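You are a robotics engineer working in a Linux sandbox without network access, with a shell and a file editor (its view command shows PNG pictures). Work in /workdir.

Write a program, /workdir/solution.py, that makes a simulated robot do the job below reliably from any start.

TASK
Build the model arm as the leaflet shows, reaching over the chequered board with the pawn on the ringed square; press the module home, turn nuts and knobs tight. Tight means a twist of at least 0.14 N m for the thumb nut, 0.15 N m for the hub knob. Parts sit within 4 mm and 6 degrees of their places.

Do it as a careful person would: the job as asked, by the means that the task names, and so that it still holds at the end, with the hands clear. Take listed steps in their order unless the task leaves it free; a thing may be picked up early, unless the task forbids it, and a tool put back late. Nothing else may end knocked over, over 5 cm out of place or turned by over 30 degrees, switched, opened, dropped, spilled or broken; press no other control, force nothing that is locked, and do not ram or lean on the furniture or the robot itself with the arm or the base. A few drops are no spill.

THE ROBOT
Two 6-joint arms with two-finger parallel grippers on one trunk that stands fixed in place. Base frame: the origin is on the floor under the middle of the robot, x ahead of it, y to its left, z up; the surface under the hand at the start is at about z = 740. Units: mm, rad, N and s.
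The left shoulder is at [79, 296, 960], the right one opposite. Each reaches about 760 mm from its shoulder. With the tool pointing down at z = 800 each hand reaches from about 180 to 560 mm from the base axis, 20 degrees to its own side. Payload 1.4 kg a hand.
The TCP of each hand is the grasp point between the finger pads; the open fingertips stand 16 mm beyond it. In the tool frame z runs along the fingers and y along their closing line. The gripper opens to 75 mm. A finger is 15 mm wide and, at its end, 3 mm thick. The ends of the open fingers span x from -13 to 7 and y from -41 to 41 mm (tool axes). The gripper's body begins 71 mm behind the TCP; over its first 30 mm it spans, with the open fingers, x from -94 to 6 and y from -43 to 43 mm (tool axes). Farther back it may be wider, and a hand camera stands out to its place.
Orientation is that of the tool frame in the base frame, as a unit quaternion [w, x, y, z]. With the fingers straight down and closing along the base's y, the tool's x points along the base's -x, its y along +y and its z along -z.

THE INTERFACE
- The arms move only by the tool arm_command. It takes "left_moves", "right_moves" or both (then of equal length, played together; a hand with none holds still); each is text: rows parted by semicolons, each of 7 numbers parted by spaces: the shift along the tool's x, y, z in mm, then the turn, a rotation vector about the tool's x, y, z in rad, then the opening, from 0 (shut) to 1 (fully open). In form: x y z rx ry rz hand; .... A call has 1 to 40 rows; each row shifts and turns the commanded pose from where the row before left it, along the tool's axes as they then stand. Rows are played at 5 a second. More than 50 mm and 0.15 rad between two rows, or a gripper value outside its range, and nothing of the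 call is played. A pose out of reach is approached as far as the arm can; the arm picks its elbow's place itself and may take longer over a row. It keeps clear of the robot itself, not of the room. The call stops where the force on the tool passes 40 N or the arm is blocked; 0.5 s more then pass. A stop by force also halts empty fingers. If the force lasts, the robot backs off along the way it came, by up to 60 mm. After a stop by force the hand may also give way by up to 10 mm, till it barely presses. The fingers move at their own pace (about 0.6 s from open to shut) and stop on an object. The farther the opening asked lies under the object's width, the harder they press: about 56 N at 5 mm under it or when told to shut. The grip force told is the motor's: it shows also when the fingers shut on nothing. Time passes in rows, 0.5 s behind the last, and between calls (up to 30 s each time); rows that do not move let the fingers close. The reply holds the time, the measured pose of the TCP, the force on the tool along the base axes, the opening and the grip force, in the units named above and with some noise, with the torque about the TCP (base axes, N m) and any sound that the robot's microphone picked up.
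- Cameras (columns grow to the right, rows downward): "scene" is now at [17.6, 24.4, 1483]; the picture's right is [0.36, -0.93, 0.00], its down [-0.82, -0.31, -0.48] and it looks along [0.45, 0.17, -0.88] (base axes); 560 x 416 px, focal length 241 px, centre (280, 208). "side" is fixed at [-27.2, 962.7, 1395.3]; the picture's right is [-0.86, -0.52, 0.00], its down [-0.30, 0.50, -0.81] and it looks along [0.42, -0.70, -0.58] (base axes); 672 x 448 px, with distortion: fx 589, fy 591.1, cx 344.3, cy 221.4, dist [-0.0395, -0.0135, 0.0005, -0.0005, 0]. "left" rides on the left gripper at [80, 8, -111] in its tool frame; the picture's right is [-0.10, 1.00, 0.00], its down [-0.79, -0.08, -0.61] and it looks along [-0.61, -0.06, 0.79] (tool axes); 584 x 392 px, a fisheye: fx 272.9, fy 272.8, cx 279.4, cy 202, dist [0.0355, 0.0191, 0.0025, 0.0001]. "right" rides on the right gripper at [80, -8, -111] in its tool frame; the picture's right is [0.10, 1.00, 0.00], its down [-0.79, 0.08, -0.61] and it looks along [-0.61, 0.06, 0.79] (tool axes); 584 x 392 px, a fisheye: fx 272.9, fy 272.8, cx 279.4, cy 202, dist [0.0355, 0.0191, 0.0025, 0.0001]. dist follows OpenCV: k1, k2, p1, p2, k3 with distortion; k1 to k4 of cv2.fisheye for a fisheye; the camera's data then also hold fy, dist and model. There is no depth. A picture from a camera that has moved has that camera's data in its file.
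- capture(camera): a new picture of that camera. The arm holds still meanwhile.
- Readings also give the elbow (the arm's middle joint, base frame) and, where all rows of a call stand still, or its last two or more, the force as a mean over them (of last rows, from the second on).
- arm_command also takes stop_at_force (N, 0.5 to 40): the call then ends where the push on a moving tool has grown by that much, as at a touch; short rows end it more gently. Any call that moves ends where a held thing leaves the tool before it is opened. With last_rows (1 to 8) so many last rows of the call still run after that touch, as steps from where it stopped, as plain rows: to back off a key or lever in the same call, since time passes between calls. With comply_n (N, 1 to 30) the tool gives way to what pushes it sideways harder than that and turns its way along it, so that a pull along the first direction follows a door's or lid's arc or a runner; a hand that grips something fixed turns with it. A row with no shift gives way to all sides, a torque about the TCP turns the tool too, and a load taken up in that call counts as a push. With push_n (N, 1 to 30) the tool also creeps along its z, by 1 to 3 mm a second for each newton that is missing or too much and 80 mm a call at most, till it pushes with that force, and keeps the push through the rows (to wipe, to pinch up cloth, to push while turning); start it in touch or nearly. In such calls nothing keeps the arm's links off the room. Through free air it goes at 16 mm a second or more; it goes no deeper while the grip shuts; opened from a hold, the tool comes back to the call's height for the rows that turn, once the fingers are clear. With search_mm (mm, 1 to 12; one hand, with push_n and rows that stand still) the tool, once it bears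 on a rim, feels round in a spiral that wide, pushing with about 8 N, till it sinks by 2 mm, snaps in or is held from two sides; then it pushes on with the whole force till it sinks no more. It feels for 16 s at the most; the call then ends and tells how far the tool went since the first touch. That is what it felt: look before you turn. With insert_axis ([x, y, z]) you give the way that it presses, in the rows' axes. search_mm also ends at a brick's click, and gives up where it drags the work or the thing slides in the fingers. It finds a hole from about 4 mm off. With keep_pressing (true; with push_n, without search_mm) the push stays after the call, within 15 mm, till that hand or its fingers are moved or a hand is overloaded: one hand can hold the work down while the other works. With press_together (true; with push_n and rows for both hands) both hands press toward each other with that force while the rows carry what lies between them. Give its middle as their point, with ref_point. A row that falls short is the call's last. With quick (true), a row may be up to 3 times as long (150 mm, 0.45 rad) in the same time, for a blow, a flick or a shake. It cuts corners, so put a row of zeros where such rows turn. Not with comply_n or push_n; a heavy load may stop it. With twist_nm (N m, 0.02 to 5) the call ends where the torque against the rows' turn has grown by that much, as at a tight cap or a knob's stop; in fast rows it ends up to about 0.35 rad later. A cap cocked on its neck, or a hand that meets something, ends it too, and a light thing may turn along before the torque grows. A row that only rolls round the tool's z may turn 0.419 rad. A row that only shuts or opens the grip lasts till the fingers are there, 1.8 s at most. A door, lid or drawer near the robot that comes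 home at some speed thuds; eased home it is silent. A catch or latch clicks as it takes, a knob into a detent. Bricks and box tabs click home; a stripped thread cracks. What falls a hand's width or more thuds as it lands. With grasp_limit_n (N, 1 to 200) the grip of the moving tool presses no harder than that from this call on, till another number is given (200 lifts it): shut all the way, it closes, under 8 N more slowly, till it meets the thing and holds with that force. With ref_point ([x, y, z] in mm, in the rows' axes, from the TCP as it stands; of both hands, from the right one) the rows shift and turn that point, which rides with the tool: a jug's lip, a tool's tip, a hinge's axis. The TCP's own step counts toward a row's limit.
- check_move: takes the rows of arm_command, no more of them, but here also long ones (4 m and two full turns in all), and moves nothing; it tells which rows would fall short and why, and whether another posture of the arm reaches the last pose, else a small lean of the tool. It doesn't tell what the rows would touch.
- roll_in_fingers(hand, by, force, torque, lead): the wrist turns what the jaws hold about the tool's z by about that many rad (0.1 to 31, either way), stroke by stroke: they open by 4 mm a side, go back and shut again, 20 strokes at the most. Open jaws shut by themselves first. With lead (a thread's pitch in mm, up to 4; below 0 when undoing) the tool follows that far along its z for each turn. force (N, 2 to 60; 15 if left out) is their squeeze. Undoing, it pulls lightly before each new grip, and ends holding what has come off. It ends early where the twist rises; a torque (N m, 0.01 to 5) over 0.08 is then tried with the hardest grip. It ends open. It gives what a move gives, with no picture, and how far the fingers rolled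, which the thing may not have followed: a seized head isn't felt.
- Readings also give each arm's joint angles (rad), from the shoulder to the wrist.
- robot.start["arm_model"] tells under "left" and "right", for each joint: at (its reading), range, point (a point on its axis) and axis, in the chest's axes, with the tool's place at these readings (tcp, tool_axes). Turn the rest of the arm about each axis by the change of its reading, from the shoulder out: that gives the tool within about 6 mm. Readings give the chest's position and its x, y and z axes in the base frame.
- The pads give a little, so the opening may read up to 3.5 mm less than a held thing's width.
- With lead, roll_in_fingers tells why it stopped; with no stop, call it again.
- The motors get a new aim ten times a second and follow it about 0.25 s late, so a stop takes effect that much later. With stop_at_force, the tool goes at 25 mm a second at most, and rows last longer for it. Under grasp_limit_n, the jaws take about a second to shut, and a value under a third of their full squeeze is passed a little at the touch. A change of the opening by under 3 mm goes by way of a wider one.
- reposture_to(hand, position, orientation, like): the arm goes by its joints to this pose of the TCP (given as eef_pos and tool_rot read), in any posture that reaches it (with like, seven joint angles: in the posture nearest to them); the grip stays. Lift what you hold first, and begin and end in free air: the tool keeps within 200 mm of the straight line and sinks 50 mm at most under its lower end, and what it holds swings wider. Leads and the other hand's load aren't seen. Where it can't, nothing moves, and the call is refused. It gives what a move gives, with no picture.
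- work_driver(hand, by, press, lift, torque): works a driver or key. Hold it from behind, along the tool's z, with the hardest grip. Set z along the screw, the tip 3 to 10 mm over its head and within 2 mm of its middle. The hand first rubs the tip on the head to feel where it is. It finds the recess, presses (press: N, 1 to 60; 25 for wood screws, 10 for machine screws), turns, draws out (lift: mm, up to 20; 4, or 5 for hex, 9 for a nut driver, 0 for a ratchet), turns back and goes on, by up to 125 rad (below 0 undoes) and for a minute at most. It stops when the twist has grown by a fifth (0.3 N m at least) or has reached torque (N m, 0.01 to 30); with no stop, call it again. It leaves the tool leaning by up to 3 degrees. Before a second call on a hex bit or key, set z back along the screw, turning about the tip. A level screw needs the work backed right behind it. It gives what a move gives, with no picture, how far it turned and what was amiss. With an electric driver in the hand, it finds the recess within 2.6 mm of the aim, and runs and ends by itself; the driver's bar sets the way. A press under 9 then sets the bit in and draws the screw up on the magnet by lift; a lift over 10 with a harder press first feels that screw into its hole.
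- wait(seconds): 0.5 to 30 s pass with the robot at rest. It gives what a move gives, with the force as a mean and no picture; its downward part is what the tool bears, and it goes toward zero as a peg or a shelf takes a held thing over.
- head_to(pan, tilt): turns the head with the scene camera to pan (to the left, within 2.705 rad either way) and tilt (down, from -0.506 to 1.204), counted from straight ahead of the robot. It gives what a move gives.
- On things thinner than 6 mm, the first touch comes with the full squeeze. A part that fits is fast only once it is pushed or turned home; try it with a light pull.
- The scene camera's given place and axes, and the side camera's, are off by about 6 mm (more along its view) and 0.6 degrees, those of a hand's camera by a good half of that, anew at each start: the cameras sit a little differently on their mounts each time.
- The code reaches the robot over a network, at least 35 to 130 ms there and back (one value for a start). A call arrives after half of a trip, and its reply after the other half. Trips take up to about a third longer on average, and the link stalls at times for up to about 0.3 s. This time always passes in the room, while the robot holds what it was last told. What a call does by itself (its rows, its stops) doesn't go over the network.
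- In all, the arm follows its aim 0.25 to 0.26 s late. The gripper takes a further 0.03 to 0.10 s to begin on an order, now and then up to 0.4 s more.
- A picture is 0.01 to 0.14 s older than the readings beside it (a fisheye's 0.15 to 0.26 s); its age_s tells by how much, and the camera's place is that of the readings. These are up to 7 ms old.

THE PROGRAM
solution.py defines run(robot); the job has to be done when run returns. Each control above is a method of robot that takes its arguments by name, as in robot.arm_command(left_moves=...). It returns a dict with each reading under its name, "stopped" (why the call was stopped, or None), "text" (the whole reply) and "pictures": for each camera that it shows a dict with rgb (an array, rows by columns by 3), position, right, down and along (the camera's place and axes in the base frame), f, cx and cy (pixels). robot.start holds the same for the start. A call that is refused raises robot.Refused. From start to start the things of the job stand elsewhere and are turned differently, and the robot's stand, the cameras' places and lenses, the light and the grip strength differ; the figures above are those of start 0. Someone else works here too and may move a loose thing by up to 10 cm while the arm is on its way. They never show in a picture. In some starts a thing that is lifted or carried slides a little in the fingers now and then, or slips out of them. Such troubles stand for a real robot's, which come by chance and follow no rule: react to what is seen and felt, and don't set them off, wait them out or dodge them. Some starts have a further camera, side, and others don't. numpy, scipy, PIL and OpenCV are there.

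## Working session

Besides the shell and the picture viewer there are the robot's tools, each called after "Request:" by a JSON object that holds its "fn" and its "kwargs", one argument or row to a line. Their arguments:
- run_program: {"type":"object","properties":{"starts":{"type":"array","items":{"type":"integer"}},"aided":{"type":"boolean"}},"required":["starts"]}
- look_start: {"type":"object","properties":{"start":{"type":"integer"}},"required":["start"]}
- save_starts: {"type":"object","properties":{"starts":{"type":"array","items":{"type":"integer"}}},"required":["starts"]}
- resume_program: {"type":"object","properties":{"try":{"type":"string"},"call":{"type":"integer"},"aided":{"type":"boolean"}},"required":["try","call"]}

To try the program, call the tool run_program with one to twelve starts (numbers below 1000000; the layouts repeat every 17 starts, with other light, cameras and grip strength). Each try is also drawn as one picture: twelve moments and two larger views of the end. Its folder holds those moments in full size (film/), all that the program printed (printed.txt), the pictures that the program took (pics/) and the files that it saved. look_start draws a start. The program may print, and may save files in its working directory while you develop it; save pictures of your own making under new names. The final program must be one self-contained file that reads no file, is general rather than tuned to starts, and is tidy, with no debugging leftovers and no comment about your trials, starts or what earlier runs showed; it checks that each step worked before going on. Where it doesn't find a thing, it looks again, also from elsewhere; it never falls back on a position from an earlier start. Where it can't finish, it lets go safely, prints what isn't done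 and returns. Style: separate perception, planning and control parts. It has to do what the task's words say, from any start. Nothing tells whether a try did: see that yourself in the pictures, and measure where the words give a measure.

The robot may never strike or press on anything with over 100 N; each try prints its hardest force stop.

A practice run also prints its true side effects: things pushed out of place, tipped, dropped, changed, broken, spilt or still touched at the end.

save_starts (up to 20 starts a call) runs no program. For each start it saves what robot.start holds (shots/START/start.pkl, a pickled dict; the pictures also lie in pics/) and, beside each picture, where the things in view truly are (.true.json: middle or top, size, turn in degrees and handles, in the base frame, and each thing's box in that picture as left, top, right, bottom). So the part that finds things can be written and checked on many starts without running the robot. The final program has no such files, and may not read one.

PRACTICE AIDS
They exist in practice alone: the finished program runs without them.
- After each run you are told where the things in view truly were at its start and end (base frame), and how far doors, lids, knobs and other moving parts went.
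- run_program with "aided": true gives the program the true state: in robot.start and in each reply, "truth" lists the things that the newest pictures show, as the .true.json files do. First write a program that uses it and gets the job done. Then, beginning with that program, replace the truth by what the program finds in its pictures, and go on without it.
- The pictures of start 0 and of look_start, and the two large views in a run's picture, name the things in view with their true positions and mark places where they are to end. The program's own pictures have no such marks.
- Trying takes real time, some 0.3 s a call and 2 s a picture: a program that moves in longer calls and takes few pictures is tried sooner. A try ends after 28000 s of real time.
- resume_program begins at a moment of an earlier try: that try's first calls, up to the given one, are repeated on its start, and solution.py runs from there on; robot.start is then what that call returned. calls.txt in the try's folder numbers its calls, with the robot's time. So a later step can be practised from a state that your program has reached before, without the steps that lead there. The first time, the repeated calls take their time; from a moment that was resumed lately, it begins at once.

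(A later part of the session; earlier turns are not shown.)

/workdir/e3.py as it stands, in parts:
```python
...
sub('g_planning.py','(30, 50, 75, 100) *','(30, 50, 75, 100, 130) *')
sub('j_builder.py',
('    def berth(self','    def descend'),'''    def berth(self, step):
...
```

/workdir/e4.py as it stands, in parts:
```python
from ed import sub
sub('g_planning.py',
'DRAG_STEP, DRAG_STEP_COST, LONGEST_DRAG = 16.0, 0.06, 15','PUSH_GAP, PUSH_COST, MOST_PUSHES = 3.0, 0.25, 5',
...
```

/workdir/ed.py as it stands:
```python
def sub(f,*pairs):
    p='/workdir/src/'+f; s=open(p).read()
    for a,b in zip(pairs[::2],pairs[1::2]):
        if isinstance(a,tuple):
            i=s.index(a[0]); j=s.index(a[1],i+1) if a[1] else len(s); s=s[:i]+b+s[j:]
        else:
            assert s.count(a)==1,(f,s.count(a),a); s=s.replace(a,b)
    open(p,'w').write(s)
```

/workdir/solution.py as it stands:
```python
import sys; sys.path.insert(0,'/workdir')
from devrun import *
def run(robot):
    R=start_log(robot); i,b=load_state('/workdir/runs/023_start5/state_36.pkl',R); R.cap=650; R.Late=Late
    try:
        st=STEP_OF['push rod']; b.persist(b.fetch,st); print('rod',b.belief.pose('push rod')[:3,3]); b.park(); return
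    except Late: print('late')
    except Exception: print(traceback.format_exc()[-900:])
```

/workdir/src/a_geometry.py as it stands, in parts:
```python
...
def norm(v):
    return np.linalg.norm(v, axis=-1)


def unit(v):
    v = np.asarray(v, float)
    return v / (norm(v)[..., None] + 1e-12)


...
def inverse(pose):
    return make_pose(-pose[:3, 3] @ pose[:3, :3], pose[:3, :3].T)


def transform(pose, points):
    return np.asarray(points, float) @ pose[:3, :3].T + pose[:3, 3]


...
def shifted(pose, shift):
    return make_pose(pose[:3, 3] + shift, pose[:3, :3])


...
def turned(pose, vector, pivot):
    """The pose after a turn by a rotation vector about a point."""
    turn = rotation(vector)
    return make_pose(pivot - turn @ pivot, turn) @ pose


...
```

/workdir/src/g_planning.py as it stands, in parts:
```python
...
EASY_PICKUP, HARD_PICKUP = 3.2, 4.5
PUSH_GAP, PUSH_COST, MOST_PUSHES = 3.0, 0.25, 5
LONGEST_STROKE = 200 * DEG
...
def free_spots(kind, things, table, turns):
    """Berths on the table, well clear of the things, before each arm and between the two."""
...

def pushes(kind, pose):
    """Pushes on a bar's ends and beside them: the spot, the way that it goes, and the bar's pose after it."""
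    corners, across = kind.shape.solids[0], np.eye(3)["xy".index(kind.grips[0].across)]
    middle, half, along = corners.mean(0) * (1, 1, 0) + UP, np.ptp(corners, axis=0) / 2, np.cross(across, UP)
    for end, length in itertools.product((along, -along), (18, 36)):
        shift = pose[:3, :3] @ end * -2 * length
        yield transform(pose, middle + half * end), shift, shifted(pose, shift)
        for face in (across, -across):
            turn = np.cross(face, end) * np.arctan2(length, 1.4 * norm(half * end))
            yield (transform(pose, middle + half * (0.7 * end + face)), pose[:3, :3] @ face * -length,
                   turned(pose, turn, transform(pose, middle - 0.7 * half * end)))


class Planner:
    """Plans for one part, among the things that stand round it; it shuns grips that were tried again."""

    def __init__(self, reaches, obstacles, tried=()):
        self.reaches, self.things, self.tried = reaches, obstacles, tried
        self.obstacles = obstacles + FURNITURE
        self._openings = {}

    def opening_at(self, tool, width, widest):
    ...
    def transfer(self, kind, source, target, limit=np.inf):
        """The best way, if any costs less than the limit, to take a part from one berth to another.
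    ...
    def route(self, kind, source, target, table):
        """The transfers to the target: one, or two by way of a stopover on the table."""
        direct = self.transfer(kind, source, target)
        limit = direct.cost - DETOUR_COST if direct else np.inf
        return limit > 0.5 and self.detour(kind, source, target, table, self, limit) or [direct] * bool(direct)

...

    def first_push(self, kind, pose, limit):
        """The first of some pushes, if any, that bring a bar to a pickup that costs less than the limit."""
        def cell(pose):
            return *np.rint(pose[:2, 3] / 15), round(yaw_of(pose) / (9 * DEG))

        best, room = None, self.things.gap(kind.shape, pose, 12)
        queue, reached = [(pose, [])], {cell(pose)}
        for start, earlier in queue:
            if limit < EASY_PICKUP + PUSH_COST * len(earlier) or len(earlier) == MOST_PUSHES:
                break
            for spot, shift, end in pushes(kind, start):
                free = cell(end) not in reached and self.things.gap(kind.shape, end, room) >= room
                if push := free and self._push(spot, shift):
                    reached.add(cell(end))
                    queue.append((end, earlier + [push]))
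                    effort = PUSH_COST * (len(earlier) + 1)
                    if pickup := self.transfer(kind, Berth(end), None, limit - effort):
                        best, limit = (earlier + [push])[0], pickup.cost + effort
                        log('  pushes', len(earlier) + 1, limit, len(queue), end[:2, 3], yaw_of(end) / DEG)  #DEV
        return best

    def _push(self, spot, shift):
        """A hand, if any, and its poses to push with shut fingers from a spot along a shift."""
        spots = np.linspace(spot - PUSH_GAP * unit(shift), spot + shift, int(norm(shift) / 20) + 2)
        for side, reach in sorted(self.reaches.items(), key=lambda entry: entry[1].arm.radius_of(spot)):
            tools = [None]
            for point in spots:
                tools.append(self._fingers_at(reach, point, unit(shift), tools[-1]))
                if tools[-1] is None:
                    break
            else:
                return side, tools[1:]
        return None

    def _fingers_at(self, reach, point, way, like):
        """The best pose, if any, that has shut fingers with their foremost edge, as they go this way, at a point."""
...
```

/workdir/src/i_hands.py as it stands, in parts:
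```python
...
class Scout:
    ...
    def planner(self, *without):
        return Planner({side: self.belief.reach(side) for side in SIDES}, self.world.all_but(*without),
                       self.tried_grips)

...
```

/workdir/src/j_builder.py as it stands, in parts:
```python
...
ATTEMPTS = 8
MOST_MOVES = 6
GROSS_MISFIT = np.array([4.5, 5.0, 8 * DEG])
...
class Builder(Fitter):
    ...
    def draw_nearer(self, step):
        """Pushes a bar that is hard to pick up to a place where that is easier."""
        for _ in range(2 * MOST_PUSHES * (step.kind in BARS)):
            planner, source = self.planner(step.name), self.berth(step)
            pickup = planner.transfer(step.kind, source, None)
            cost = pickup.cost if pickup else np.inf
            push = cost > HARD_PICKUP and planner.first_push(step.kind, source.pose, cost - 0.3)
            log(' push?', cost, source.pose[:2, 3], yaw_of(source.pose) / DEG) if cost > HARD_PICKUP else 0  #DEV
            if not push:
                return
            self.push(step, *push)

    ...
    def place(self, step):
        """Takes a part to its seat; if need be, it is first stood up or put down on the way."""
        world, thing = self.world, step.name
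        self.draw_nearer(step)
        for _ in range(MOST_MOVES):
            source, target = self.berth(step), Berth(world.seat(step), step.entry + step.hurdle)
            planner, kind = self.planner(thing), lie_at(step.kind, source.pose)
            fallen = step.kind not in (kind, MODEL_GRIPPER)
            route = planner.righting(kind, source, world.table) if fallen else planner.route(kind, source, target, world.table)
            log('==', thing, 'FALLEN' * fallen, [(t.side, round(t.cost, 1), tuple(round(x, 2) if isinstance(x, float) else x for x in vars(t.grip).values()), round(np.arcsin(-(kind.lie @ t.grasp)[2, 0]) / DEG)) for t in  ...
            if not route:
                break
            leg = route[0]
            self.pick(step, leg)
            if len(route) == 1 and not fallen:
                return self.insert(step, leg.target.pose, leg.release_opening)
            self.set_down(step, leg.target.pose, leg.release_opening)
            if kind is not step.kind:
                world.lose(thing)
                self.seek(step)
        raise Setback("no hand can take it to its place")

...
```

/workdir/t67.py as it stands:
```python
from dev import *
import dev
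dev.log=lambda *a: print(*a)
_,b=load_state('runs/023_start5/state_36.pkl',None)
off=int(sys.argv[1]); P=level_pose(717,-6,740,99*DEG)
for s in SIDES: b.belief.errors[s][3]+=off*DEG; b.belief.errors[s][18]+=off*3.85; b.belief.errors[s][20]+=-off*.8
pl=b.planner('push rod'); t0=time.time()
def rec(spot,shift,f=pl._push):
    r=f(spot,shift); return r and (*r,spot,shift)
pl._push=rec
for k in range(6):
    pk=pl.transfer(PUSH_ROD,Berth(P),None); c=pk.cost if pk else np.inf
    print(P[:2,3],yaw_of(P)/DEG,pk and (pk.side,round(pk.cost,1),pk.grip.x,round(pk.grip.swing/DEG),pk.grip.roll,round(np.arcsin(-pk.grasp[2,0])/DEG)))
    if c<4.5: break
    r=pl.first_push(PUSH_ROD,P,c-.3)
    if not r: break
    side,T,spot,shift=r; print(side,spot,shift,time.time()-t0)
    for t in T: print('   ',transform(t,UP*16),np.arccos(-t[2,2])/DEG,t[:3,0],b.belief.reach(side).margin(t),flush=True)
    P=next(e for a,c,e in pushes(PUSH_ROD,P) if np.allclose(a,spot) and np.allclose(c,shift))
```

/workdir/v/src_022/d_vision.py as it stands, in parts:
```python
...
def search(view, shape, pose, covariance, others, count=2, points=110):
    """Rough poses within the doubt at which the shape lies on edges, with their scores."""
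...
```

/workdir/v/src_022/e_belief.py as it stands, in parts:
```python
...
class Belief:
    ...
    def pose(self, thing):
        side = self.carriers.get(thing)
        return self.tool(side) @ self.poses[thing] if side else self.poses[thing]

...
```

```bash
cd /workdir; grep -v "see baseboard\|candidate" runs/025_start5/log.txt | cut -c1-150 | head -110
```

```text
0 t48   pushes 2 6.8 11 [706.6 -42.0] 79.33
0 t48   pushes 2 6.38 22 [692.3 -4.0] 69.07
0 t48   pushes 3 6.07 27 [698.1 -39.5] 69.07
0 t48  push? inf [718.0 -6.6] 99.24
0 t48  push left [698.9 78.9 756.1] [5.1 -37.9 -2.1] [0.7 -0.3 -0.7] [0.1 0.9 -0.4]
2 t78   see push rod 0.76/0.84 n40 s0 [-0.9 1.3 0.0 0.0 -0.0 0.7] [-1.4 1.3 0.1 0.0 -0.0 0.2]
2 t78   UPSET push rod
4 t80   descend [0.2 0.1 6.8 0.0 -0.0 0.1] -0.25
5 t82   descend [0.7 -0.7 6.4 -0.1 -0.2 -0.1] 0.58
6 t83   descend [-0.1 -0.3 -2.4 0.0 -0.0 -0.1] 0.82
7 t85   push [-5.0 1.8 -14.9 0.7 2.1 0.1] -1.19
7 t85    truth push rod err [-1.8 6.9 0.3 0.9] in board [44.1 167.8 3.0] yaw -170.0 tilt 0 board [551.0, 35.0] -91.0
8 t87   push [2.4 0.6 5.7 -0.4 -1.0 0.1] 1.07
8 t87    truth push rod err [2.2 8.9 0.3 -1.1] in board [46.1 163.8 3.0] yaw -168.0 tilt 0 board [551.0, 35.0] -91.0
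17 t109 found push rod [714.7 -12.6 740.0] [0.0 0.0 1.0]
17 t109   pushes 1 6.53 8 [697.6 -12.9] 81.14
17 t109   pushes 2 6.23 19 [694.0 93.4] 101.05
17 t109   pushes 3 5.95 30 [695.8 -46.1] 70.88
17 t109   pushes 4 5.88 77 [697.5 129.8] 90.79
17 t109  push? inf [714.7 -12.6] 101.05
17 t109  push right [718.0 -92.8 755.6] [-8.5 37.6 -0.4] [0.7 0.0 -0.7] [-0.2 1.0 -0.2]
19 t145   see push rod 0.92/0.92 n74 s4 [-0.0 2.5 2.3 0.2 -0.5 0.1] 
21 t148   descend [-0.5 -0.7 5.1 -0.1 0.2 0.2] 0.52
22 t149   descend [0.7 -0.3 5.8 0.0 -0.1 -0.2] -0.27
23 t150   descend [0.3 0.4 -1.6 0.1 -0.1 -0.2] 1.3
24 t151   push [4.2 -7.7 -0.7 -0.2 -0.2 -1.2] -2.02
24 t151    truth push rod err [1.4 -5.2 0.3 0.4] in board [37.2 161.7 3.0] yaw -168.0 tilt 0 board [551.0, 35.0] -91.0
25 t154   push [-1.8 4.5 2.2 0.3 0.1 0.5] 0.8
25 t154    truth push rod err [6.4 -38.2 0.3 2.4] in board [4.3 156.1 3.0] yaw -170.0 tilt 0 board [551.0, 35.0] -91.0
33 t168 found push rod [709.0 26.9 740.0] [0.0 0.0 1.0]
33 t168   pushes 2 7.56 10 [701.0 30.9] 68.87
33 t168   pushes 2 6.09 11 [697.7 98.0] 99.04
33 t168   pushes 3 5.95 22 [706.3 100.2] 109.31
33 t168  push? inf [709.0 26.9] 99.04
33 t168  push right [715.7 -60.9 754.0] [-5.3 38.3 0.0] [0.5 0.5 -0.7] [0.7 -0.7 -0.0]
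35 t204   see push rod 0.83/0.84 n45 s1 [-1.0 3.1 0.7 0.1 -0.0 0.2] 
37 t207   descend [-0.6 -0.5 6.8 -0.1 0.0 -0.1] -0.19
38 t208   descend [-0.1 0.9 3.8 -0.1 0.0 0.0] 0.67
39 t209   descend [-0.1 0.2 -1.8 -0.2 0.2 -0.1] 0.72
40 t211   push [0.0 -0.6 -0.8 -0.1 -0.0 -0.1] 0.64
40 t211    truth push rod err [2.0 -13.8 0.3 0.6] in board [-11.7 153.8 3.0] yaw -170.0 tilt 0 board [551.0, 35.0] -91.0
41 t213   push [-0.4 -0.2 1.1 0.1 -0.1 0.1] -0.29
41 t213    truth push rod err [5.0 -33.8 0.3 0.6] in board [-31.6 150.5 3.0] yaw -170.0 tilt 0 board [551.0, 35.0] -91.0
50 t234 found push rod [703.6 63.5 740.0] [0.0 0.0 1.0]
50 t234  push? inf [703.6 63.5] 99.18
```

```bash
cd /workdir; python - <<'EOF'
from ed import sub
sub('g_planning.py','3.0, 0.25, 5','3.0, 0.55, 4')
EOF
```

```text
(no output)
```

Request:
{"fn": "resume_program", "kwargs": {
  "try": "023_start5",
  "call": 36,
  "aided": true
}}

```text
start 5: the program ran to its end; ended at 655 s after 165 calls; force stops 0; side effects: none; picture: runs/026_start5/film.png
truly, at the start (base frame, mm): chequered baseboard middle [551.0, 35.0, 777.0], turned -91.0 degrees; model pawn middle [383.0, 258.0, 752.0], turned -83.0 degrees; driver board middle [377.0, 424.0, 748.0], turned 7.0 degrees; battery pack middle [446.0, 316.0, 749.0], turned 28.0 degrees; shoulder servo middle [391.0, 157.0, 776.0], turned -34.0 degrees; clamp bar middle [447.0, 519.0, 743.0], turned 114.0 degrees; servo horn middle [373.0, 22.0, 748.0], turned -154.0 degrees; upper arm middle [580.0, 416.0, 763.0], turned -173.0 degrees; counterweight middle [395.0, -37.0, 747.0], turned -68.0 degrees; counterweight middle [396.0, -264.0, 747.0], turned -18.0 degrees; elbow servo middle [491.0, -254.0, 776.0], turned -139.0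 degrees; servo horn middle [472.0, -163.0, 748.0], turned 148.0 degrees; forearm middle [447.0, -356.0, 749.0], turned -14.0 degrees; finger servo middle [484.0, -461.0, 758.0], turned -73.0 degrees; model gripper middle [583.0, -175.0, 799.0], turned -79.0 degrees; push rod middle [717.0, -6.0, 743.0], turned 99.0 degrees
truly, at the end (base frame, mm): chequered baseboard middle [551.0, 35.0, 777.0], turned -91.0 degrees; model pawn middle [383.0, 258.0, 752.0], turned -83.0 degrees; driver board middle [377.0, 424.0, 748.0], turned 7.0 degrees; battery pack middle [446.0, 316.0, 749.0], turned 28.0 degrees; shoulder servo middle [391.0, 157.0, 776.0], turned -34.0 degrees; clamp bar middle [447.0, 519.0, 743.0], turned 114.0 degrees; servo horn middle [373.0, 22.0, 748.0], turned -154.0 degrees; upper arm middle [580.0, 416.0, 763.0], turned -173.0 degrees; counterweight middle [395.0, -37.0, 747.0], turned -68.0 degrees; counterweight middle [396.0, -264.0, 747.0], turned -18.0 degrees; elbow servo middle [491.0, -254.0, 776.0], turned -139.0 degrees; servo horn middle [472.0, -163.0, 748.0], turned 148.0 degrees; forearm middle [447.0, -356.0, 749.0], turned -14.0 degrees; finger servo middle [484.0, -461.0, 758.0], turned -73.0 degrees; model gripper middle [582.0, -176.0, 799.0], turned -82.0 degrees; push rod middle [684.0, -182.0, 743.0], turned 84.0 degrees
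late
```

```bash
cd /workdir; grep -v "see baseboard\|candidate" runs/026_start5/log.txt | cut -c1-190 | head -90
```

```text
0 t48   pushes 2 7.4 11 [706.6 -42.0] 79.33
0 t48   pushes 2 6.98 22 [692.3 -4.0] 69.07
0 t48   pushes 3 6.97 27 [698.1 -39.5] 69.07
0 t48  push? inf [718.0 -6.6] 99.24
0 t48  push left [698.9 78.9 756.1] [5.1 -37.9 -2.1] [0.7 -0.3 -0.7] [0.1 0.9 -0.4]
2 t82   see push rod 0.85/0.85 n42 s0 [-1.3 1.6 -0.0 0.0 -0.0 0.2] 
4 t84   descend [1.9 -0.3 9.3 0.1 0.0 0.0] -0.16
5 t85   descend [1.1 -0.7 7.0 -0.1 -0.5 0.0] 0.47
6 t86   descend [0.1 -0.2 -2.5 -0.1 -0.0 -0.3] 0.42
7 t88   push [-1.9 1.0 -7.9 0.2 1.1 0.2] -0.95
7 t88    truth push rod err [0.2 2.2 0.3 -0.1] in board [39.1 165.7 3.0] yaw -169.0 tilt 0 board [551.0, 35.0] -91.0
8 t90   push [1.1 -0.1 4.3 -0.1 -0.5 -0.1] 0.11
8 t90    truth push rod err [7.2 9.2 0.3 -2.1] in board [46.2 158.8 3.0] yaw -167.0 tilt 0 board [551.0, 35.0] -91.0
17 t113 found push rod [710.2 -13.7 740.0] [0.0 0.0 1.0]
17 t113   pushes 1 6.85 8 [693.0 -14.2] 81.79
17 t113   pushes 2 6.68 17 [702.0 -10.2] 71.52
17 t113   pushes 3 6.6 36 [691.7 -47.4] 71.52
17 t113  push? inf [710.2 -13.7] 101.69
17 t113  push left [686.9 70.9 754.9] [8.0 -37.2 -0.9] [0.6 -0.2 -0.7] [0.4 0.9 -0.0]
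20 t156   see push rod 0.84/0.84 n29 s0 [-0.8 0.5 -0.0 0.0 0.0 -0.0] 
22 t158   descend [0.2 0.1 8.5 0.1 0.3 0.1] 2.2
23 t159   descend [0.9 -1.6 7.5 -0.0 -0.5 -0.2] -0.92
24 t160   descend [0.3 0.2 -2.9 -0.0 0.1 0.0] 0.96
25 t162   push [-2.1 0.4 -3.1 0.2 0.2 0.1] 0.5
25 t162    truth push rod err [-3.4 16.5 0.3 0.1] in board [61.2 162.1 3.0] yaw -167.0 tilt 0 board [551.0, 35.0] -91.0
26 t164   push [2.2 2.3 2.7 -0.1 -0.1 0.0] 1.3
26 t164    truth push rod err [-7.4 31.5 0.3 1.1] in board [76.1 166.4 3.0] yaw -168.0 tilt 0 board [551.0, 35.0] -91.0
35 t186 found push rod [717.2 -44.6 740.0] [0.0 0.0 1.0]
35 t186   pushes 2 7.98 11 [693.2 -9.5] 81.11
35 t186   pushes 2 7.45 14 [717.2 -46.1] 80.49
35 t186   pushes 2 6.44 16 [691.4 -42.7] 70.85
35 t186  push? inf [717.2 -44.6] 101.02
35 t186  push right [736.1 -96.7 754.7] [-21.1 -4.1 0.9] [0.8 0.0 -0.6] [-0.2 1.0 -0.2]
37 t222   see push rod 0.90/0.90 n89 s2 [-1.4 1.8 1.1 0.1 -0.3 -0.1] 
39 t225   descend [0.8 -0.5 10.6 0.1 0.1 0.1] 0.67
40 t226   descend [0.2 0.0 2.1 0.0 0.1 0.0] 2.11
41 t227   descend [-1.0 0.1 -2.8 -0.2 -0.2 0.0] 2.32
42 t229   push [3.8 1.0 0.4 0.1 -1.4 -0.6] 0.95
42 t229    truth push rod err [10.9 3.7 0.3 1.3] in board [78.3 154.4 3.0] yaw -169.0 tilt 0 board [551.0, 35.0] -91.0
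50 t243 found push rod [706.4 -45.9 740.0] [0.0 0.0 1.0]
50 t243   pushes 1 7.45 6 [697.6 -46.7] 90.01
50 t243   pushes 2 6.24 14 [698.4 -42.1] 70.1
50 t243   pushes 4 6.1 139 [706.6 -154.8] 90.63
50 t243  push? inf [706.4 -45.9] 100.27
50 t243  push right [708.4 -9.2 754.7] [-20.3 -3.4 0.5] [0.5 0.6 -0.6] [0.6 -0.8 -0.2]
52 t279   see push rod 0.80/0.79 n134 s1 [-1.3 -1.4 0.3 0.1 -0.2 -0.0] 
54 t282   descend [0.3 0.3 10.1 0.1 0.1 -0.1] -1.27
55 t283   descend [0.1 0.3 5.7 0.1 -0.2 -0.1] 0.63
56 t284   descend [0.6 0.2 -1.1 0.1 -0.1 -0.1] 0.15
57 t286   push [4.2 0.8 0.2 0.7 -1.4 0.3] 1.2
57 t286    truth push rod err [11.4 1.8 -0.7 -0.3] in board [80.5 143.4 4.0] yaw -168.0 tilt 0 board [551.0, 35.0] -91.0
65 t301 found push rod [693.9 -49.6 740.0] [0.0 0.0 1.0]
65 t301   pushes 2 6.11 13 [715.3 -155.4] 101.43
65 t301   pushes 2 6.08 25 [699.6 -122.7] 111.7
65 t301   pushes 3 5.7 63 [698.1 -155.9] 81.52
65 t301   pushes 3 5.68 147 [680.0 -87.7] 71.26
65 t301   pushes 4 5.56 245 [701.5 -188.5] 71.26
65 t301   pushes 4 5.48 276 [696.6 -189.1] 71.26
65 t301  push? 6.83 [693.9 -49.6] 101.43
65 t301  push right [672.5 37.3 754.0] [16.3 -74.4 0.9] [0.7 0.2 -0.7] [-0.3 0.9 -0.0]
67 t336   see push rod 0.75/0.75 n53 s0 [-0.9 0.9 -0.0 0.0 -0.0 -0.6] 
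69 t338   descend [0.2 -0.2 8.1 -0.1 -0.0 -0.1] 2.22
70 t340   descend [0.7 -0.4 3.3 -0.1 -0.0 -0.2] -0.76
71 t341   descend [0.4 0.0 -0.2 0.0 -0.1 -0.2] 1.18
72 t343   push [-0.9 6.3 1.4 0.6 -0.6 0.6] -2.62
72 t343    truth push rod err [-2.8 4.9 0.3 -0.7] in board [85.5 145.5 3.0] yaw -167.0 tilt 0 board [551.0, 35.0] -91.0
73 t345   push [1.1 4.0 2.9 0.7 -0.8 0.2] 2.25
73 t345    truth push rod err [-8.8 19.9 0.3 -1.7] in board [100.4 151.8 3.0] yaw -166.0 tilt 0 board [551.0, 35.0] -91.0
74 t347   push [1.0 -1.0 2.5 0.0 -0.1 -0.1] 0.53
74 t347    truth push rod err [-15.8 44.9 0.3 -2.7] in board [125.2 159.2 3.0] yaw -165.0 tilt 0 board [551.0, 35.0] -91.0
75 t349   push [1.7 2.2 3.4 0.4 -0.5 0.3] 1.16
75 t349    truth push rod err [-23.8 58.9 0.3 -4.7] in board [139.1 167.5 3.0] yaw -163.0 tilt 0 board [551.0, 35.0] -91.0
83 t363 found push rod [717.7 -109.4 740.0] [0.0 0.0 1.0]
83 t363   pushes 1 7.08 8 [709.0 -111.2] 96.85
83 t363   pushes 1 6.59 10 [700.6 -111.5] 87.21
83 t363   pushes 2 6.17 23 [701.2 -116.1] 107.12
83 t363   pushes 3 6.02 93 [701.1 -141.7] 76.95
83 t363   pushes 3 6.02 112 [705.0 -176.5] 67.3
83 t363   pushes 3 5.18 165 [680.3 -179.6] 67.3
83 t363   pushes 4 5.15 366 [699.4 -178.0] 47.39
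83 t363  push? 7.43 [717.7 -109.4] 107.12
83 t363  push right [738.6 -138.6 754.4] [-37.5 -14.4 1.6] [0.7 0.1 -0.7] [-0.1 1.0 -0.0]
85 t399   see push rod 0.89/0.89 n111 s0 [-1.1 1.0 -0.2 0.0 -0.0 -0.0] 
87 t401   descend [-0.1 0.8 8.2 -0.2 0.0 0.1] 0.83
88 t402   descend [-0.2 -0.4 2.8 -0.2 0.1 0.0] 1.53
89 t404   descend [0.0 0.7 -0.4 -0.2 0.1 0.1] 0.62
90 t406   push [3.8 3.2 0.6 0.4 -1.5 0.1] 0.42
90 t406    truth push rod err [9.1 4.4 0.3 0.5] in board [144.3 158.5 3.0] yaw -162.0 tilt 0 board [551.0, 35.0] -91.0
91 t408   push [1.2 0.9 3.3 0.3 -0.2 -0.1] 1.88
91 t408    truth push rod err [26.1 11.4 0.3 1.5] in board [151.6 141.7 3.0] yaw -163.0 tilt 0 board [551.0, 35.0] -91.0
```

```bash
cd /workdir; grep -v "see baseboard\|candidate\|descend" runs/026_start5/log.txt | cut -c1-190 | tail -n +73
```

```text
99 t423 found push rod [689.6 -119.9 740.0] [0.0 0.0 1.0]
99 t423   pushes 1 5.42 3 [698.4 -118.5] 93.82
99 t423   pushes 1 5.41 6 [698.0 -116.9] 114.35
99 t423   pushes 2 5.2 9 [707.1 -153.4] 93.82
99 t423   pushes 2 5.16 28 [703.1 -154.4] 84.18
99 t423   pushes 3 5.03 129 [682.9 -185.6] 64.27
99 t423  push? inf [689.6 -119.9] 104.09
99 t423  push right [657.8 -74.3 757.6] [35.2 9.0 -1.6] [0.4 0.4 -0.8] [0.3 -0.9 -0.3]
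101 t458   see push rod 0.88/0.88 n91 s0 [-0.6 -0.2 0.1 -0.0 -0.0 -0.1] 
106 t465   push [0.5 0.4 0.2 0.5 0.3 0.1] 1.06
106 t465    truth push rod err [-8.5 -1.3 0.3 7.4] in board [150.4 148.6 3.0] yaw -172.0 tilt 0 board [551.0, 35.0] -91.0
107 t467   push [2.3 2.4 6.0 -0.3 -0.9 0.2] -0.46
107 t467    truth push rod err [-18.5 -3.3 0.3 14.4] in board [148.3 158.6 3.0] yaw -179.0 tilt 0 board [551.0, 35.0] -91.0
115 t481 found push rod [708.1 -117.6 740.0] [0.0 0.0 1.0]
115 t481   pushes 1 5.27 2 [707.8 -153.6] 89.49
115 t481   pushes 1 4.82 5 [707.5 -189.6] 89.49
115 t481   pushes 3 4.78 148 [700.3 -184.4] 59.31
115 t481  push? inf [708.1 -117.6] 89.49
115 t481  push right [703.9 -39.0 754.4] [-0.5 -74.7 0.9] [0.6 0.4 -0.7] [0.6 -0.8 -0.0]
117 t518   see push rod 0.90/0.90 n106 s0 [0.5 0.5 0.2 0.0 -0.1 0.1] 
122 t524   push [-0.1 5.8 -1.7 0.4 -0.3 1.0] 1.42
122 t524    truth push rod err [-1.0 9.7 0.3 -0.0] in board [158.2 160.8 3.0] yaw -179.0 tilt 0 board [551.0, 35.0] -91.0
123 t527   push [0.7 2.5 1.9 0.2 -0.2 0.4] 0.27
123 t527    truth push rod err [1.0 29.7 0.3 1.0] in board [178.2 159.1 3.0] yaw -180.0 tilt 0 board [551.0, 35.0] -91.0
124 t529   push [-0.3 -0.0 1.6 -0.0 -0.2 -0.0] -0.59
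124 t529    truth push rod err [1.0 50.7 0.3 2.0] in board [199.2 159.5 3.0] yaw 179.0 tilt 0 board [551.0, 35.0] -91.0
125 t530   push [1.1 0.5 1.7 -0.2 -0.3 0.1] 0.9
125 t530    truth push rod err [2.0 68.7 0.3 4.0] in board [217.3 158.8 3.0] yaw 177.0 tilt 0 board [551.0, 35.0] -91.0
133 t546 found push rod [706.3 -188.2 740.0] [0.0 0.0 1.0]
133 t546 == fetch push rod right 6.03 Grip(x=25, y=0, across='y', width=12, tip=1.2, cost=np.float64(2.564911064067352), swing=0.8377580409572782, roll=0.22) [390.0 -212.5 740.0]
135 t562   see push rod 0.90/0.90 n130 s3 [0.1 -2.1 1.0 -0.0 -0.2 -0.1] 
140 t568   shut 0.0 12
140 t568 SETBACK push rod the fingers have missed the part
143 t572   pushes 1 3.83 9 [697.6 -188.5] 75.77
143 t572  push? 5.04 [706.4 -189.9] 86.04
143 t572  push right [711.0 -235.0 756.6] [-21.0 1.5 0.5] [0.6 0.1 -0.8] [0.0 -1.0 -0.2]
145 t598   see push rod 0.20/0.81 n65 s4 [-1.4 1.7 -0.0 -0.0 0.0 0.1] [8.3 5.0 0.2 -0.0 -0.0 3.3]
145 t598   UPSET push rod
145 t598 SETBACK push rod the part has moved
148 t602   pushes 1 3.68 12 [697.7 -181.8] 69.41
148 t602  push? 4.68 [714.6 -185.0] 89.32
148 t602  push right [720.8 -230.0 756.3] [-37.5 -0.5 1.4] [0.6 0.2 -0.8] [0.2 -1.0 -0.2]
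150 t606   see push rod 0.78/0.78 n63 s1 [-0.2 -0.7 -0.0 0.0 -0.0 -0.2] 
155 t612   push [5.0 -1.6 1.3 0.2 -1.3 0.3] 1.08
155 t612    truth push rod err [7.4 0.4 0.4 3.6] in board [217.2 159.8 3.0] yaw 177.0 tilt 0 board [551.0, 35.0] -91.0
156 t614   push [4.4 2.0 4.3 -0.3 -1.0 -0.2] 0.84
156 t614    truth push rod err [26.4 -2.6 0.4 2.6] in board [214.6 140.8 3.0] yaw 178.0 tilt 0 board [551.0, 35.0] -91.0
164 t628 found push rod [685.5 -182.7 740.0] [0.0 0.0 1.0]
164 t628   pushes 1 4.22 2 [694.3 -184.4] 73.78
164 t628  push? 4.87 [685.5 -182.7] 84.04
164 t628  push right [670.4 -127.9 756.9] [19.8 -3.9 -0.3] [0.5 0.1 -0.8] [0.0 -1.0 -0.1]
```

```bash
cd /workdir; cat > e4.py <<'EOF'
from ed import sub
sub('g_planning.py',
'PUSH_GAP, PUSH_COST, MOST_PUSHES = 3.0, 0.55, 4','PUSH_GAP, PUSH_COST, MOST_PUSH_PLANS = 3.0, 0.4, 150',
('def pushes(kind, pose):','class Planner:'),
'''def pushes(kind, pose):
    """Pushes on a bar's ends and beside them: the spot, the way that it goes, and the bar's pose after it.

    A push away from the robot turns the bar; in any other the leaning fingers keep it from turning.
    """
    corners, across = kind.shape.solids[0], np.eye(3)["xy".index(kind.grips[0].across)]
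    middle, half, along = corners.mean(0) * (1, 1, 0) + UP, np.ptp(corners, axis=0) / 2, np.cross(across, UP)
    for end, length in itertools.product((along, -along), (36, 18)):
        shift = pose[:3, :3] @ end * -2 * length
        yield transform(pose, middle + half * end), shift, shifted(pose, shift)
        for face in (across, -across):
            spot, shift = transform(pose, middle + half * (0.7 * end + face)), pose[:3, :3] @ face * -length
            turn = np.cross(face, end) * np.arctan2(length, 1.4 * norm(half * end))
            pivot = transform(pose, middle - 0.7 * half * end)
            yield spot, shift, turned(pose, turn, pivot) if shift @ spot > 0 else shifted(pose, shift)


''',
'or len(earlier) == MOST_PUSHES:','or len(queue) > MOST_PUSH_PLANS:',
'spots = np.linspace(spot - PUSH_GAP * unit(shift), spot + shift, int(norm(shift) / 20) + 2)',
'way = unit(shift)\n        spots = np.linspace(spot - PUSH_GAP * way, spot + shift + PUSH_GAP * way, int(norm(shift) / 20) + 2)',
'self._fingers_at(reach, point, unit(shift), tools[-1])','self._fingers_at(reach, point, way, tools[-1])',
'''    def first_push(''','''    def turnabout(self, kind, source, table):
        """The transfer, if any, that leaves a part on the table turned as far as can be."""
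        spots = sorted(free_spots(kind, self.things, table, 1), key=lambda spot: np.trace(inverse(source.pose) @ spot.pose))
        return next(filter(None, (self.transfer(kind, source, spot) for spot in spots)), None)

    def first_push(''')
sub('j_builder.py','range(2 * MOST_PUSHES * (step.kind in BARS))','range(MOST_PUSHES * (step.kind in BARS))','MOST_MOVES = 6','MOST_MOVES, MOST_PUSHES = 6, 9',
'''            if not route:
                break
            leg = route[0]
''','''            leg = route[0] if route else planner.turnabout(kind, source, world.table)
            if not leg:
                break
''')
EOF
python e4.py; timeout 550 python -u t67.py 0 > v/a.txt 2>&1 & cd /workdir; grep -h -A12 -E "== " runs/0{14,21,22}_*/log.txt | grep -E "== |shut|SETBACK" | python -c "
import sys,re
L=sys.stdin.read().split('\n')
for i,l in enumerate(L):
    if '==' in l:
        m=re.search(r'swing=([-\d.]+), roll=([-\d.]+)',l) or re.search(r'\), \(?([-\d.]+)\)?, \(?([-\d.]+)\)?\), -?\d+\)',l)
        if m and (float(m[1]) or float(m[2])): print(l[:60],m[1][:5],m[2][:5],'|',L[i+1][:50],'|',L[i+2][:70] if 'SETB' in L[i+2] else '')
"; wait; cat v/a.txt
```

```text
154 t242 == clamp bar [('left', (0.8), (0, 0, 'x', 25, 1.2,  0.0 0.12 | 160 t252   shut 23.9 25 [-0.1 0.2 -0.9 -0.1 0.1 -0 | 
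736 t1305 == push rod [('left', (2.6), (-25, 0, 'y', 12, 1.2 0.0 0.22 | 736 t1305 SETBACK push rod there is no free way | 
738 t1310 == push rod [('left', (2.6), (-25, 0, 'y', 12, 1.2 0.0 0.22 | 738 t1310 SETBACK push rod there is no free way | 
740 t1315 == push rod [('left', (2.6), (-25, 0, 'y', 12, 1.2 0.0 0.22 | 746 t1329   shut 10.7 12 | 747 t1330 SETBACK push rod there is no free way
1029 t1906 == push rod [('left', (3.1), (0, 0, 'y', 12, 1.2, 0.42 0.0 | 1035 t1916   shut 10.6 12 | 
737 t1396 == push rod [('left', (1.6), (0, 0, 'y', 12, 1.2,  0.0 0.22 | 744 t1415   shut 10.7 12 | 
66 t162 == fetch push rod left 3.67 Grip(x=-25, y=0, across= 0.209 0.22 | 72 t179   shut 10.6 12 | 
36 t46 == fetch push rod left 1.1 Grip(x=0, y=0, across='y', 0.0 -0.22 | 43 t88   shut 0.0 12 | 43 t88 SETBACK push rod the fingers have missed the part
46 t91 == fetch push rod left 1.12 Grip(x=0, y=0, across='y' 0.0 -0.22 | 48 t96 SETBACK push rod the part has moved | 
50 t98 == fetch push rod left 1.14 Grip(x=0, y=0, across='y' 0.0 -0.22 | 56 t107   shut 11.1 12 | 
36 t48 == fetch push rod right 2.79 Grip(x=0, y=0, across='y -0.62 0.0 | 42 t85   shut 0.0 12 | 42 t85 SETBACK push rod the fingers have missed the part
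45 t88 == fetch push rod right 2.79 Grip(x=0, y=0, across='y -0.62 0.0 | 47 t93 SETBACK push rod the part has moved | 
49 t96 == fetch push rod right 2.59 Grip(x=-25, y=0, across= 0.0 -0.22 | 56 t106   shut 10.6 12 | 
36 t46 == fetch push rod left 2.58 Grip(x=0, y=0, across='y' 0.418 0.0 | 43 t82   shut 10.6 12 | 
144 t229 == clamp bar [('left', (1.3), (0, 0, 'x', 25, 1.2,  0.0 0.12 | 150 t238   shut 23.9 25 | 
36 t46 == fetch push rod right 2.59 Grip(x=-25, y=0, across= 0.0 -0.22 | 44 t86   shut 10.8 12 | 
722 t1264 == forearm [('right', (2.0), (15, 0, 'y', 29, 1.2, -0.21 0.0 | 729 t1281   shut 28.4 29 | 
[717.  -6.] 99.0 None
  pushes 3 7.513484694747898 24 [ 698.34 -118.3 ] 99.0
  pushes 4 7.472741680835616 66 [701.58 -82.15] 88.73573845769434
  pushes 5 6.68429666486617 99 [ 718.47 -188.82] 88.73573845769434
  pushes 5 6.187766321360896 104 [ 701.89 -189.29] 79.0909788152023
left [705.89  64.13 741.  ] [  5.63 -35.56  -0.  ] 64.82944226264954
    [708.7   74.02 745.38] 48.0 [ 0.11  0.92 -0.37] 0.12852009964145383
    [716.65  53.99 744.43] 48.0 [ 0.32  0.93 -0.19] 0.054818517949757346
    [713.87  32.64 743.24] 48.0 [ 0.51  0.86 -0.  ] 0.07875109301295886
[722.63 -41.56] 99.0 None
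  pushes 2 7.113484694747898 9 [ 698.34 -118.3 ] 99.0
  pushes 3 7.072741680835617 40 [701.58 -82.15] 88.73573845769434
  pushes 4 6.2842966648661704 80 [ 718.47 -188.82] 88.73573845769434
  pushes 4 5.7877663213608965 85 [ 701.89 -189.29] 79.0909788152023
right [736.33 -89.71 741.  ] [-35.56  -5.63  -0.  ] 102.39953756332397
    [747.25 -77.92 744.6 ] 50.99999999999999 [ 0.39 -0.9  -0.2 ] 0.08413851615437054
    [725.2  -81.93 744.43] 48.0 [ 0.39 -0.9  -0.19] 0.19393399478269868
    [ 706.08 -102.97  743.86] 39.0 [ 0.37 -0.91 -0.16] 0.1689876385763667
[687.07 -47.19] 99.0 None
  pushes 1 6.7134846947478986 2 [ 698.34 -118.3 ] 99.0
  pushes 2 6.672741680835617 22 [701.58 -82.15] 88.73573845769434
  pushes 3 5.88429666486617 40 [ 718.47 -188.82] 88.73573845769434
  pushes 3 5.387766321360896 45 [ 701.89 -189.29] 79.0909788152023
  pushes 4 5.198165773253784 130 [ 691.43 -182.89] 79.0909788152023
right [675.97  22.94 741.  ] [ 11.26 -71.11  -0.  ] 135.8827576637268
    [680.12  37.52 744.43] 48.0 [ 0.55 -0.82 -0.19] 0.15388680300368085
    [683.48  18.13 744.43] 48.0 [ 0.52 -0.83 -0.19] 0.1945338130887127
    [686.76  -1.34 744.25] 45.0 [ 0.49 -0.85 -0.18] 0.17372262497269264
    [689.01 -21.57 744.06] 42.0 [ 0.46 -0.87 -0.17] 0.15162129121548387
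    [692.34 -40.96 744.06] 42.0 [ 0.44 -0.88 -0.17] 0.1829099460034889
[ 698.34 -118.3 ] 99.0 ('right', np.float64(6.3), 25, -36, -0.22, 45)
  pushes 2 5.48429666486617 14 [ 718.47 -188.82] 88.73573845769434
  pushes 2 4.987766321360896 19 [ 701.89 -189.29] 79.0909788152023
  pushes 3 4.798165773253785 63 [ 691.43 -182.89] 79.0909788152023
  pushes 3 4.7639478025468085 95 [ 696.23 -117.89] 59.18195763040461
right [684.64 -70.15 741.  ] [35.56  5.63 -0.  ] 160.5550138950348
    [676.28 -66.03 742.58] 32.99999999999999 [ 0.47 -0.88 -0.  ] 0.17486947330161204
    [697.24 -62.61 742.86] 39.0 [ 0.47 -0.88 -0.  ] 0.17791967670194844
    [718.22 -59.18 743.12] 45.0 [ 0.46 -0.89 -0.  ] 0.16459482273850873
[ 715.52 -118.59] 79.0909788152023 None
  pushes 1 4.587766321360896 2 [ 701.89 -189.29] 79.0909788152023
  pushes 2 4.363947802546808 17 [ 696.23 -117.89] 59.18195763040461
  pushes 3 4.329592130401059 69 [ 682.6  -188.59] 59.18195763040461
right [728.96 -48.87 741.  ] [-13.63 -70.7   -0.  ] 183.9838445186615
    [736.84 -34.09 744.77] 54.0 [ 0.46 -0.86 -0.21] 0.10923691676611377
    [733.35 -53.46 744.6 ] 50.99999999999999 [ 0.43 -0.88 -0.2 ] 0.13201848438131888
    [728.69 -73.56 744.43] 48.0 [ 0.4  -0.9  -0.19] 0.153999019705795
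    [725.16 -92.94 744.25] 45.0 [ 0.37 -0.91 -0.18] 0.15715746680339773
    [ 720.52 -112.92  744.06] 42.0 [ 0.34 -0.93 -0.17] 0.16153660188626529
[ 701.89 -189.29] 79.0909788152023 ('right', np.float64(4.2), 25, -48, 0.0, 45)
```

```bash
cd /workdir; ls; wc -l src/*.py; cat build.py; cat devrun.py
```

```text
__pycache__
build.py
calib.py
dev.py
devrun.py
e1.py
e2.py
e3.py
e4.py
ed.py
errs.py
exp.py
fake.py
fin.py
fl.py
lg.py
lib0.py
mont.py
pics
rec.py
runs
shots
show.py
solution.py
src
start0
t1.py
t10.py
t11.py
t12.py
t13.py
t14.py
t15.py
t16.py
t17.py
t18.py
t19.py
t2.py
t20.py
t21.py
t22.py
t23.py
t24.py
t25.py
t26.py
t27.py
t28.py
t29.py
t3.py
t30.py
t31.py
t32.py
t33.py
t34.py
t35.py
t4.py
t40.py
t41.py
t42.py
t43.py
t44.py
t45.py
t46.py
t47.py
t48.py
t49.py
t5.py
t50.py
t51.py
t52.py
t53.py
t54.py
t55.py
t56.py
t57.py
t58.py
t59.py
t6.py
t60.py
t61.py
t62.py
t63.py
t64.py
t65.py
t66.py
t67.py
t68.py
t69.py
t7.py
t70.py
t71.py
t8.py
t9.py
top.py
up.py
v
yaws.py
   125 src/a_geometry.py
   240 src/b_shapes.py
    33 src/c_hand.py
   240 src/c_kit.py
   209 src/d_vision.py
   191 src/d_x_finding.py
   173 src/e_belief.py
   160 src/e_world.py
   114 src/f_kinematics.py
   385 src/g_planning.py
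   178 src/h_arms.py
   167 src/i_hands.py
   566 src/j_builder.py
  2781 total
import glob,re
parts=[]
for f in sorted(glob.glob('/workdir/src/*.py')):
    parts.append(''.join(l for l in open(f) if '#DEV' not in l).strip('\n')+'\n')
s='\n\n'.join(parts); open('/workdir/solution.py','w').write(s); compile(s,'s','exec'); print(len(s.split('\n')),'lines; longest',max(map(len,s.split('\n'))))
from dev import *
import traceback
class Late(BaseException): pass
def go(b,R,first=0,last=99,cap=2100):
    out=[]
    R.cap=cap; R.Late=Late
    for i,step in list(enumerate(STEPS))[first:last]:
        save_state(b,i); t0=R.last['t']
        try: b.take_step(step); out.append('%d:%.0f'%(i,R.last['t']-t0))
        except Late: out.append('%d LATE'%i); break
        except Setback as e:
            out.append('%d FAIL %s'%(i,e)); log('FAIL',step.name,e); save_state(b,i+100); break
        except Exception:
            log(traceback.format_exc()); out.append('%d CRASH'%i); break
    else:
        save_state(b,min(last,len(STEPS)))
    print(' '.join(out)); R.cap=1e9
    try: b.park()
    except Exception as e: log('park',e)
def number(): return int(os.getcwd().split('start')[-1])
```

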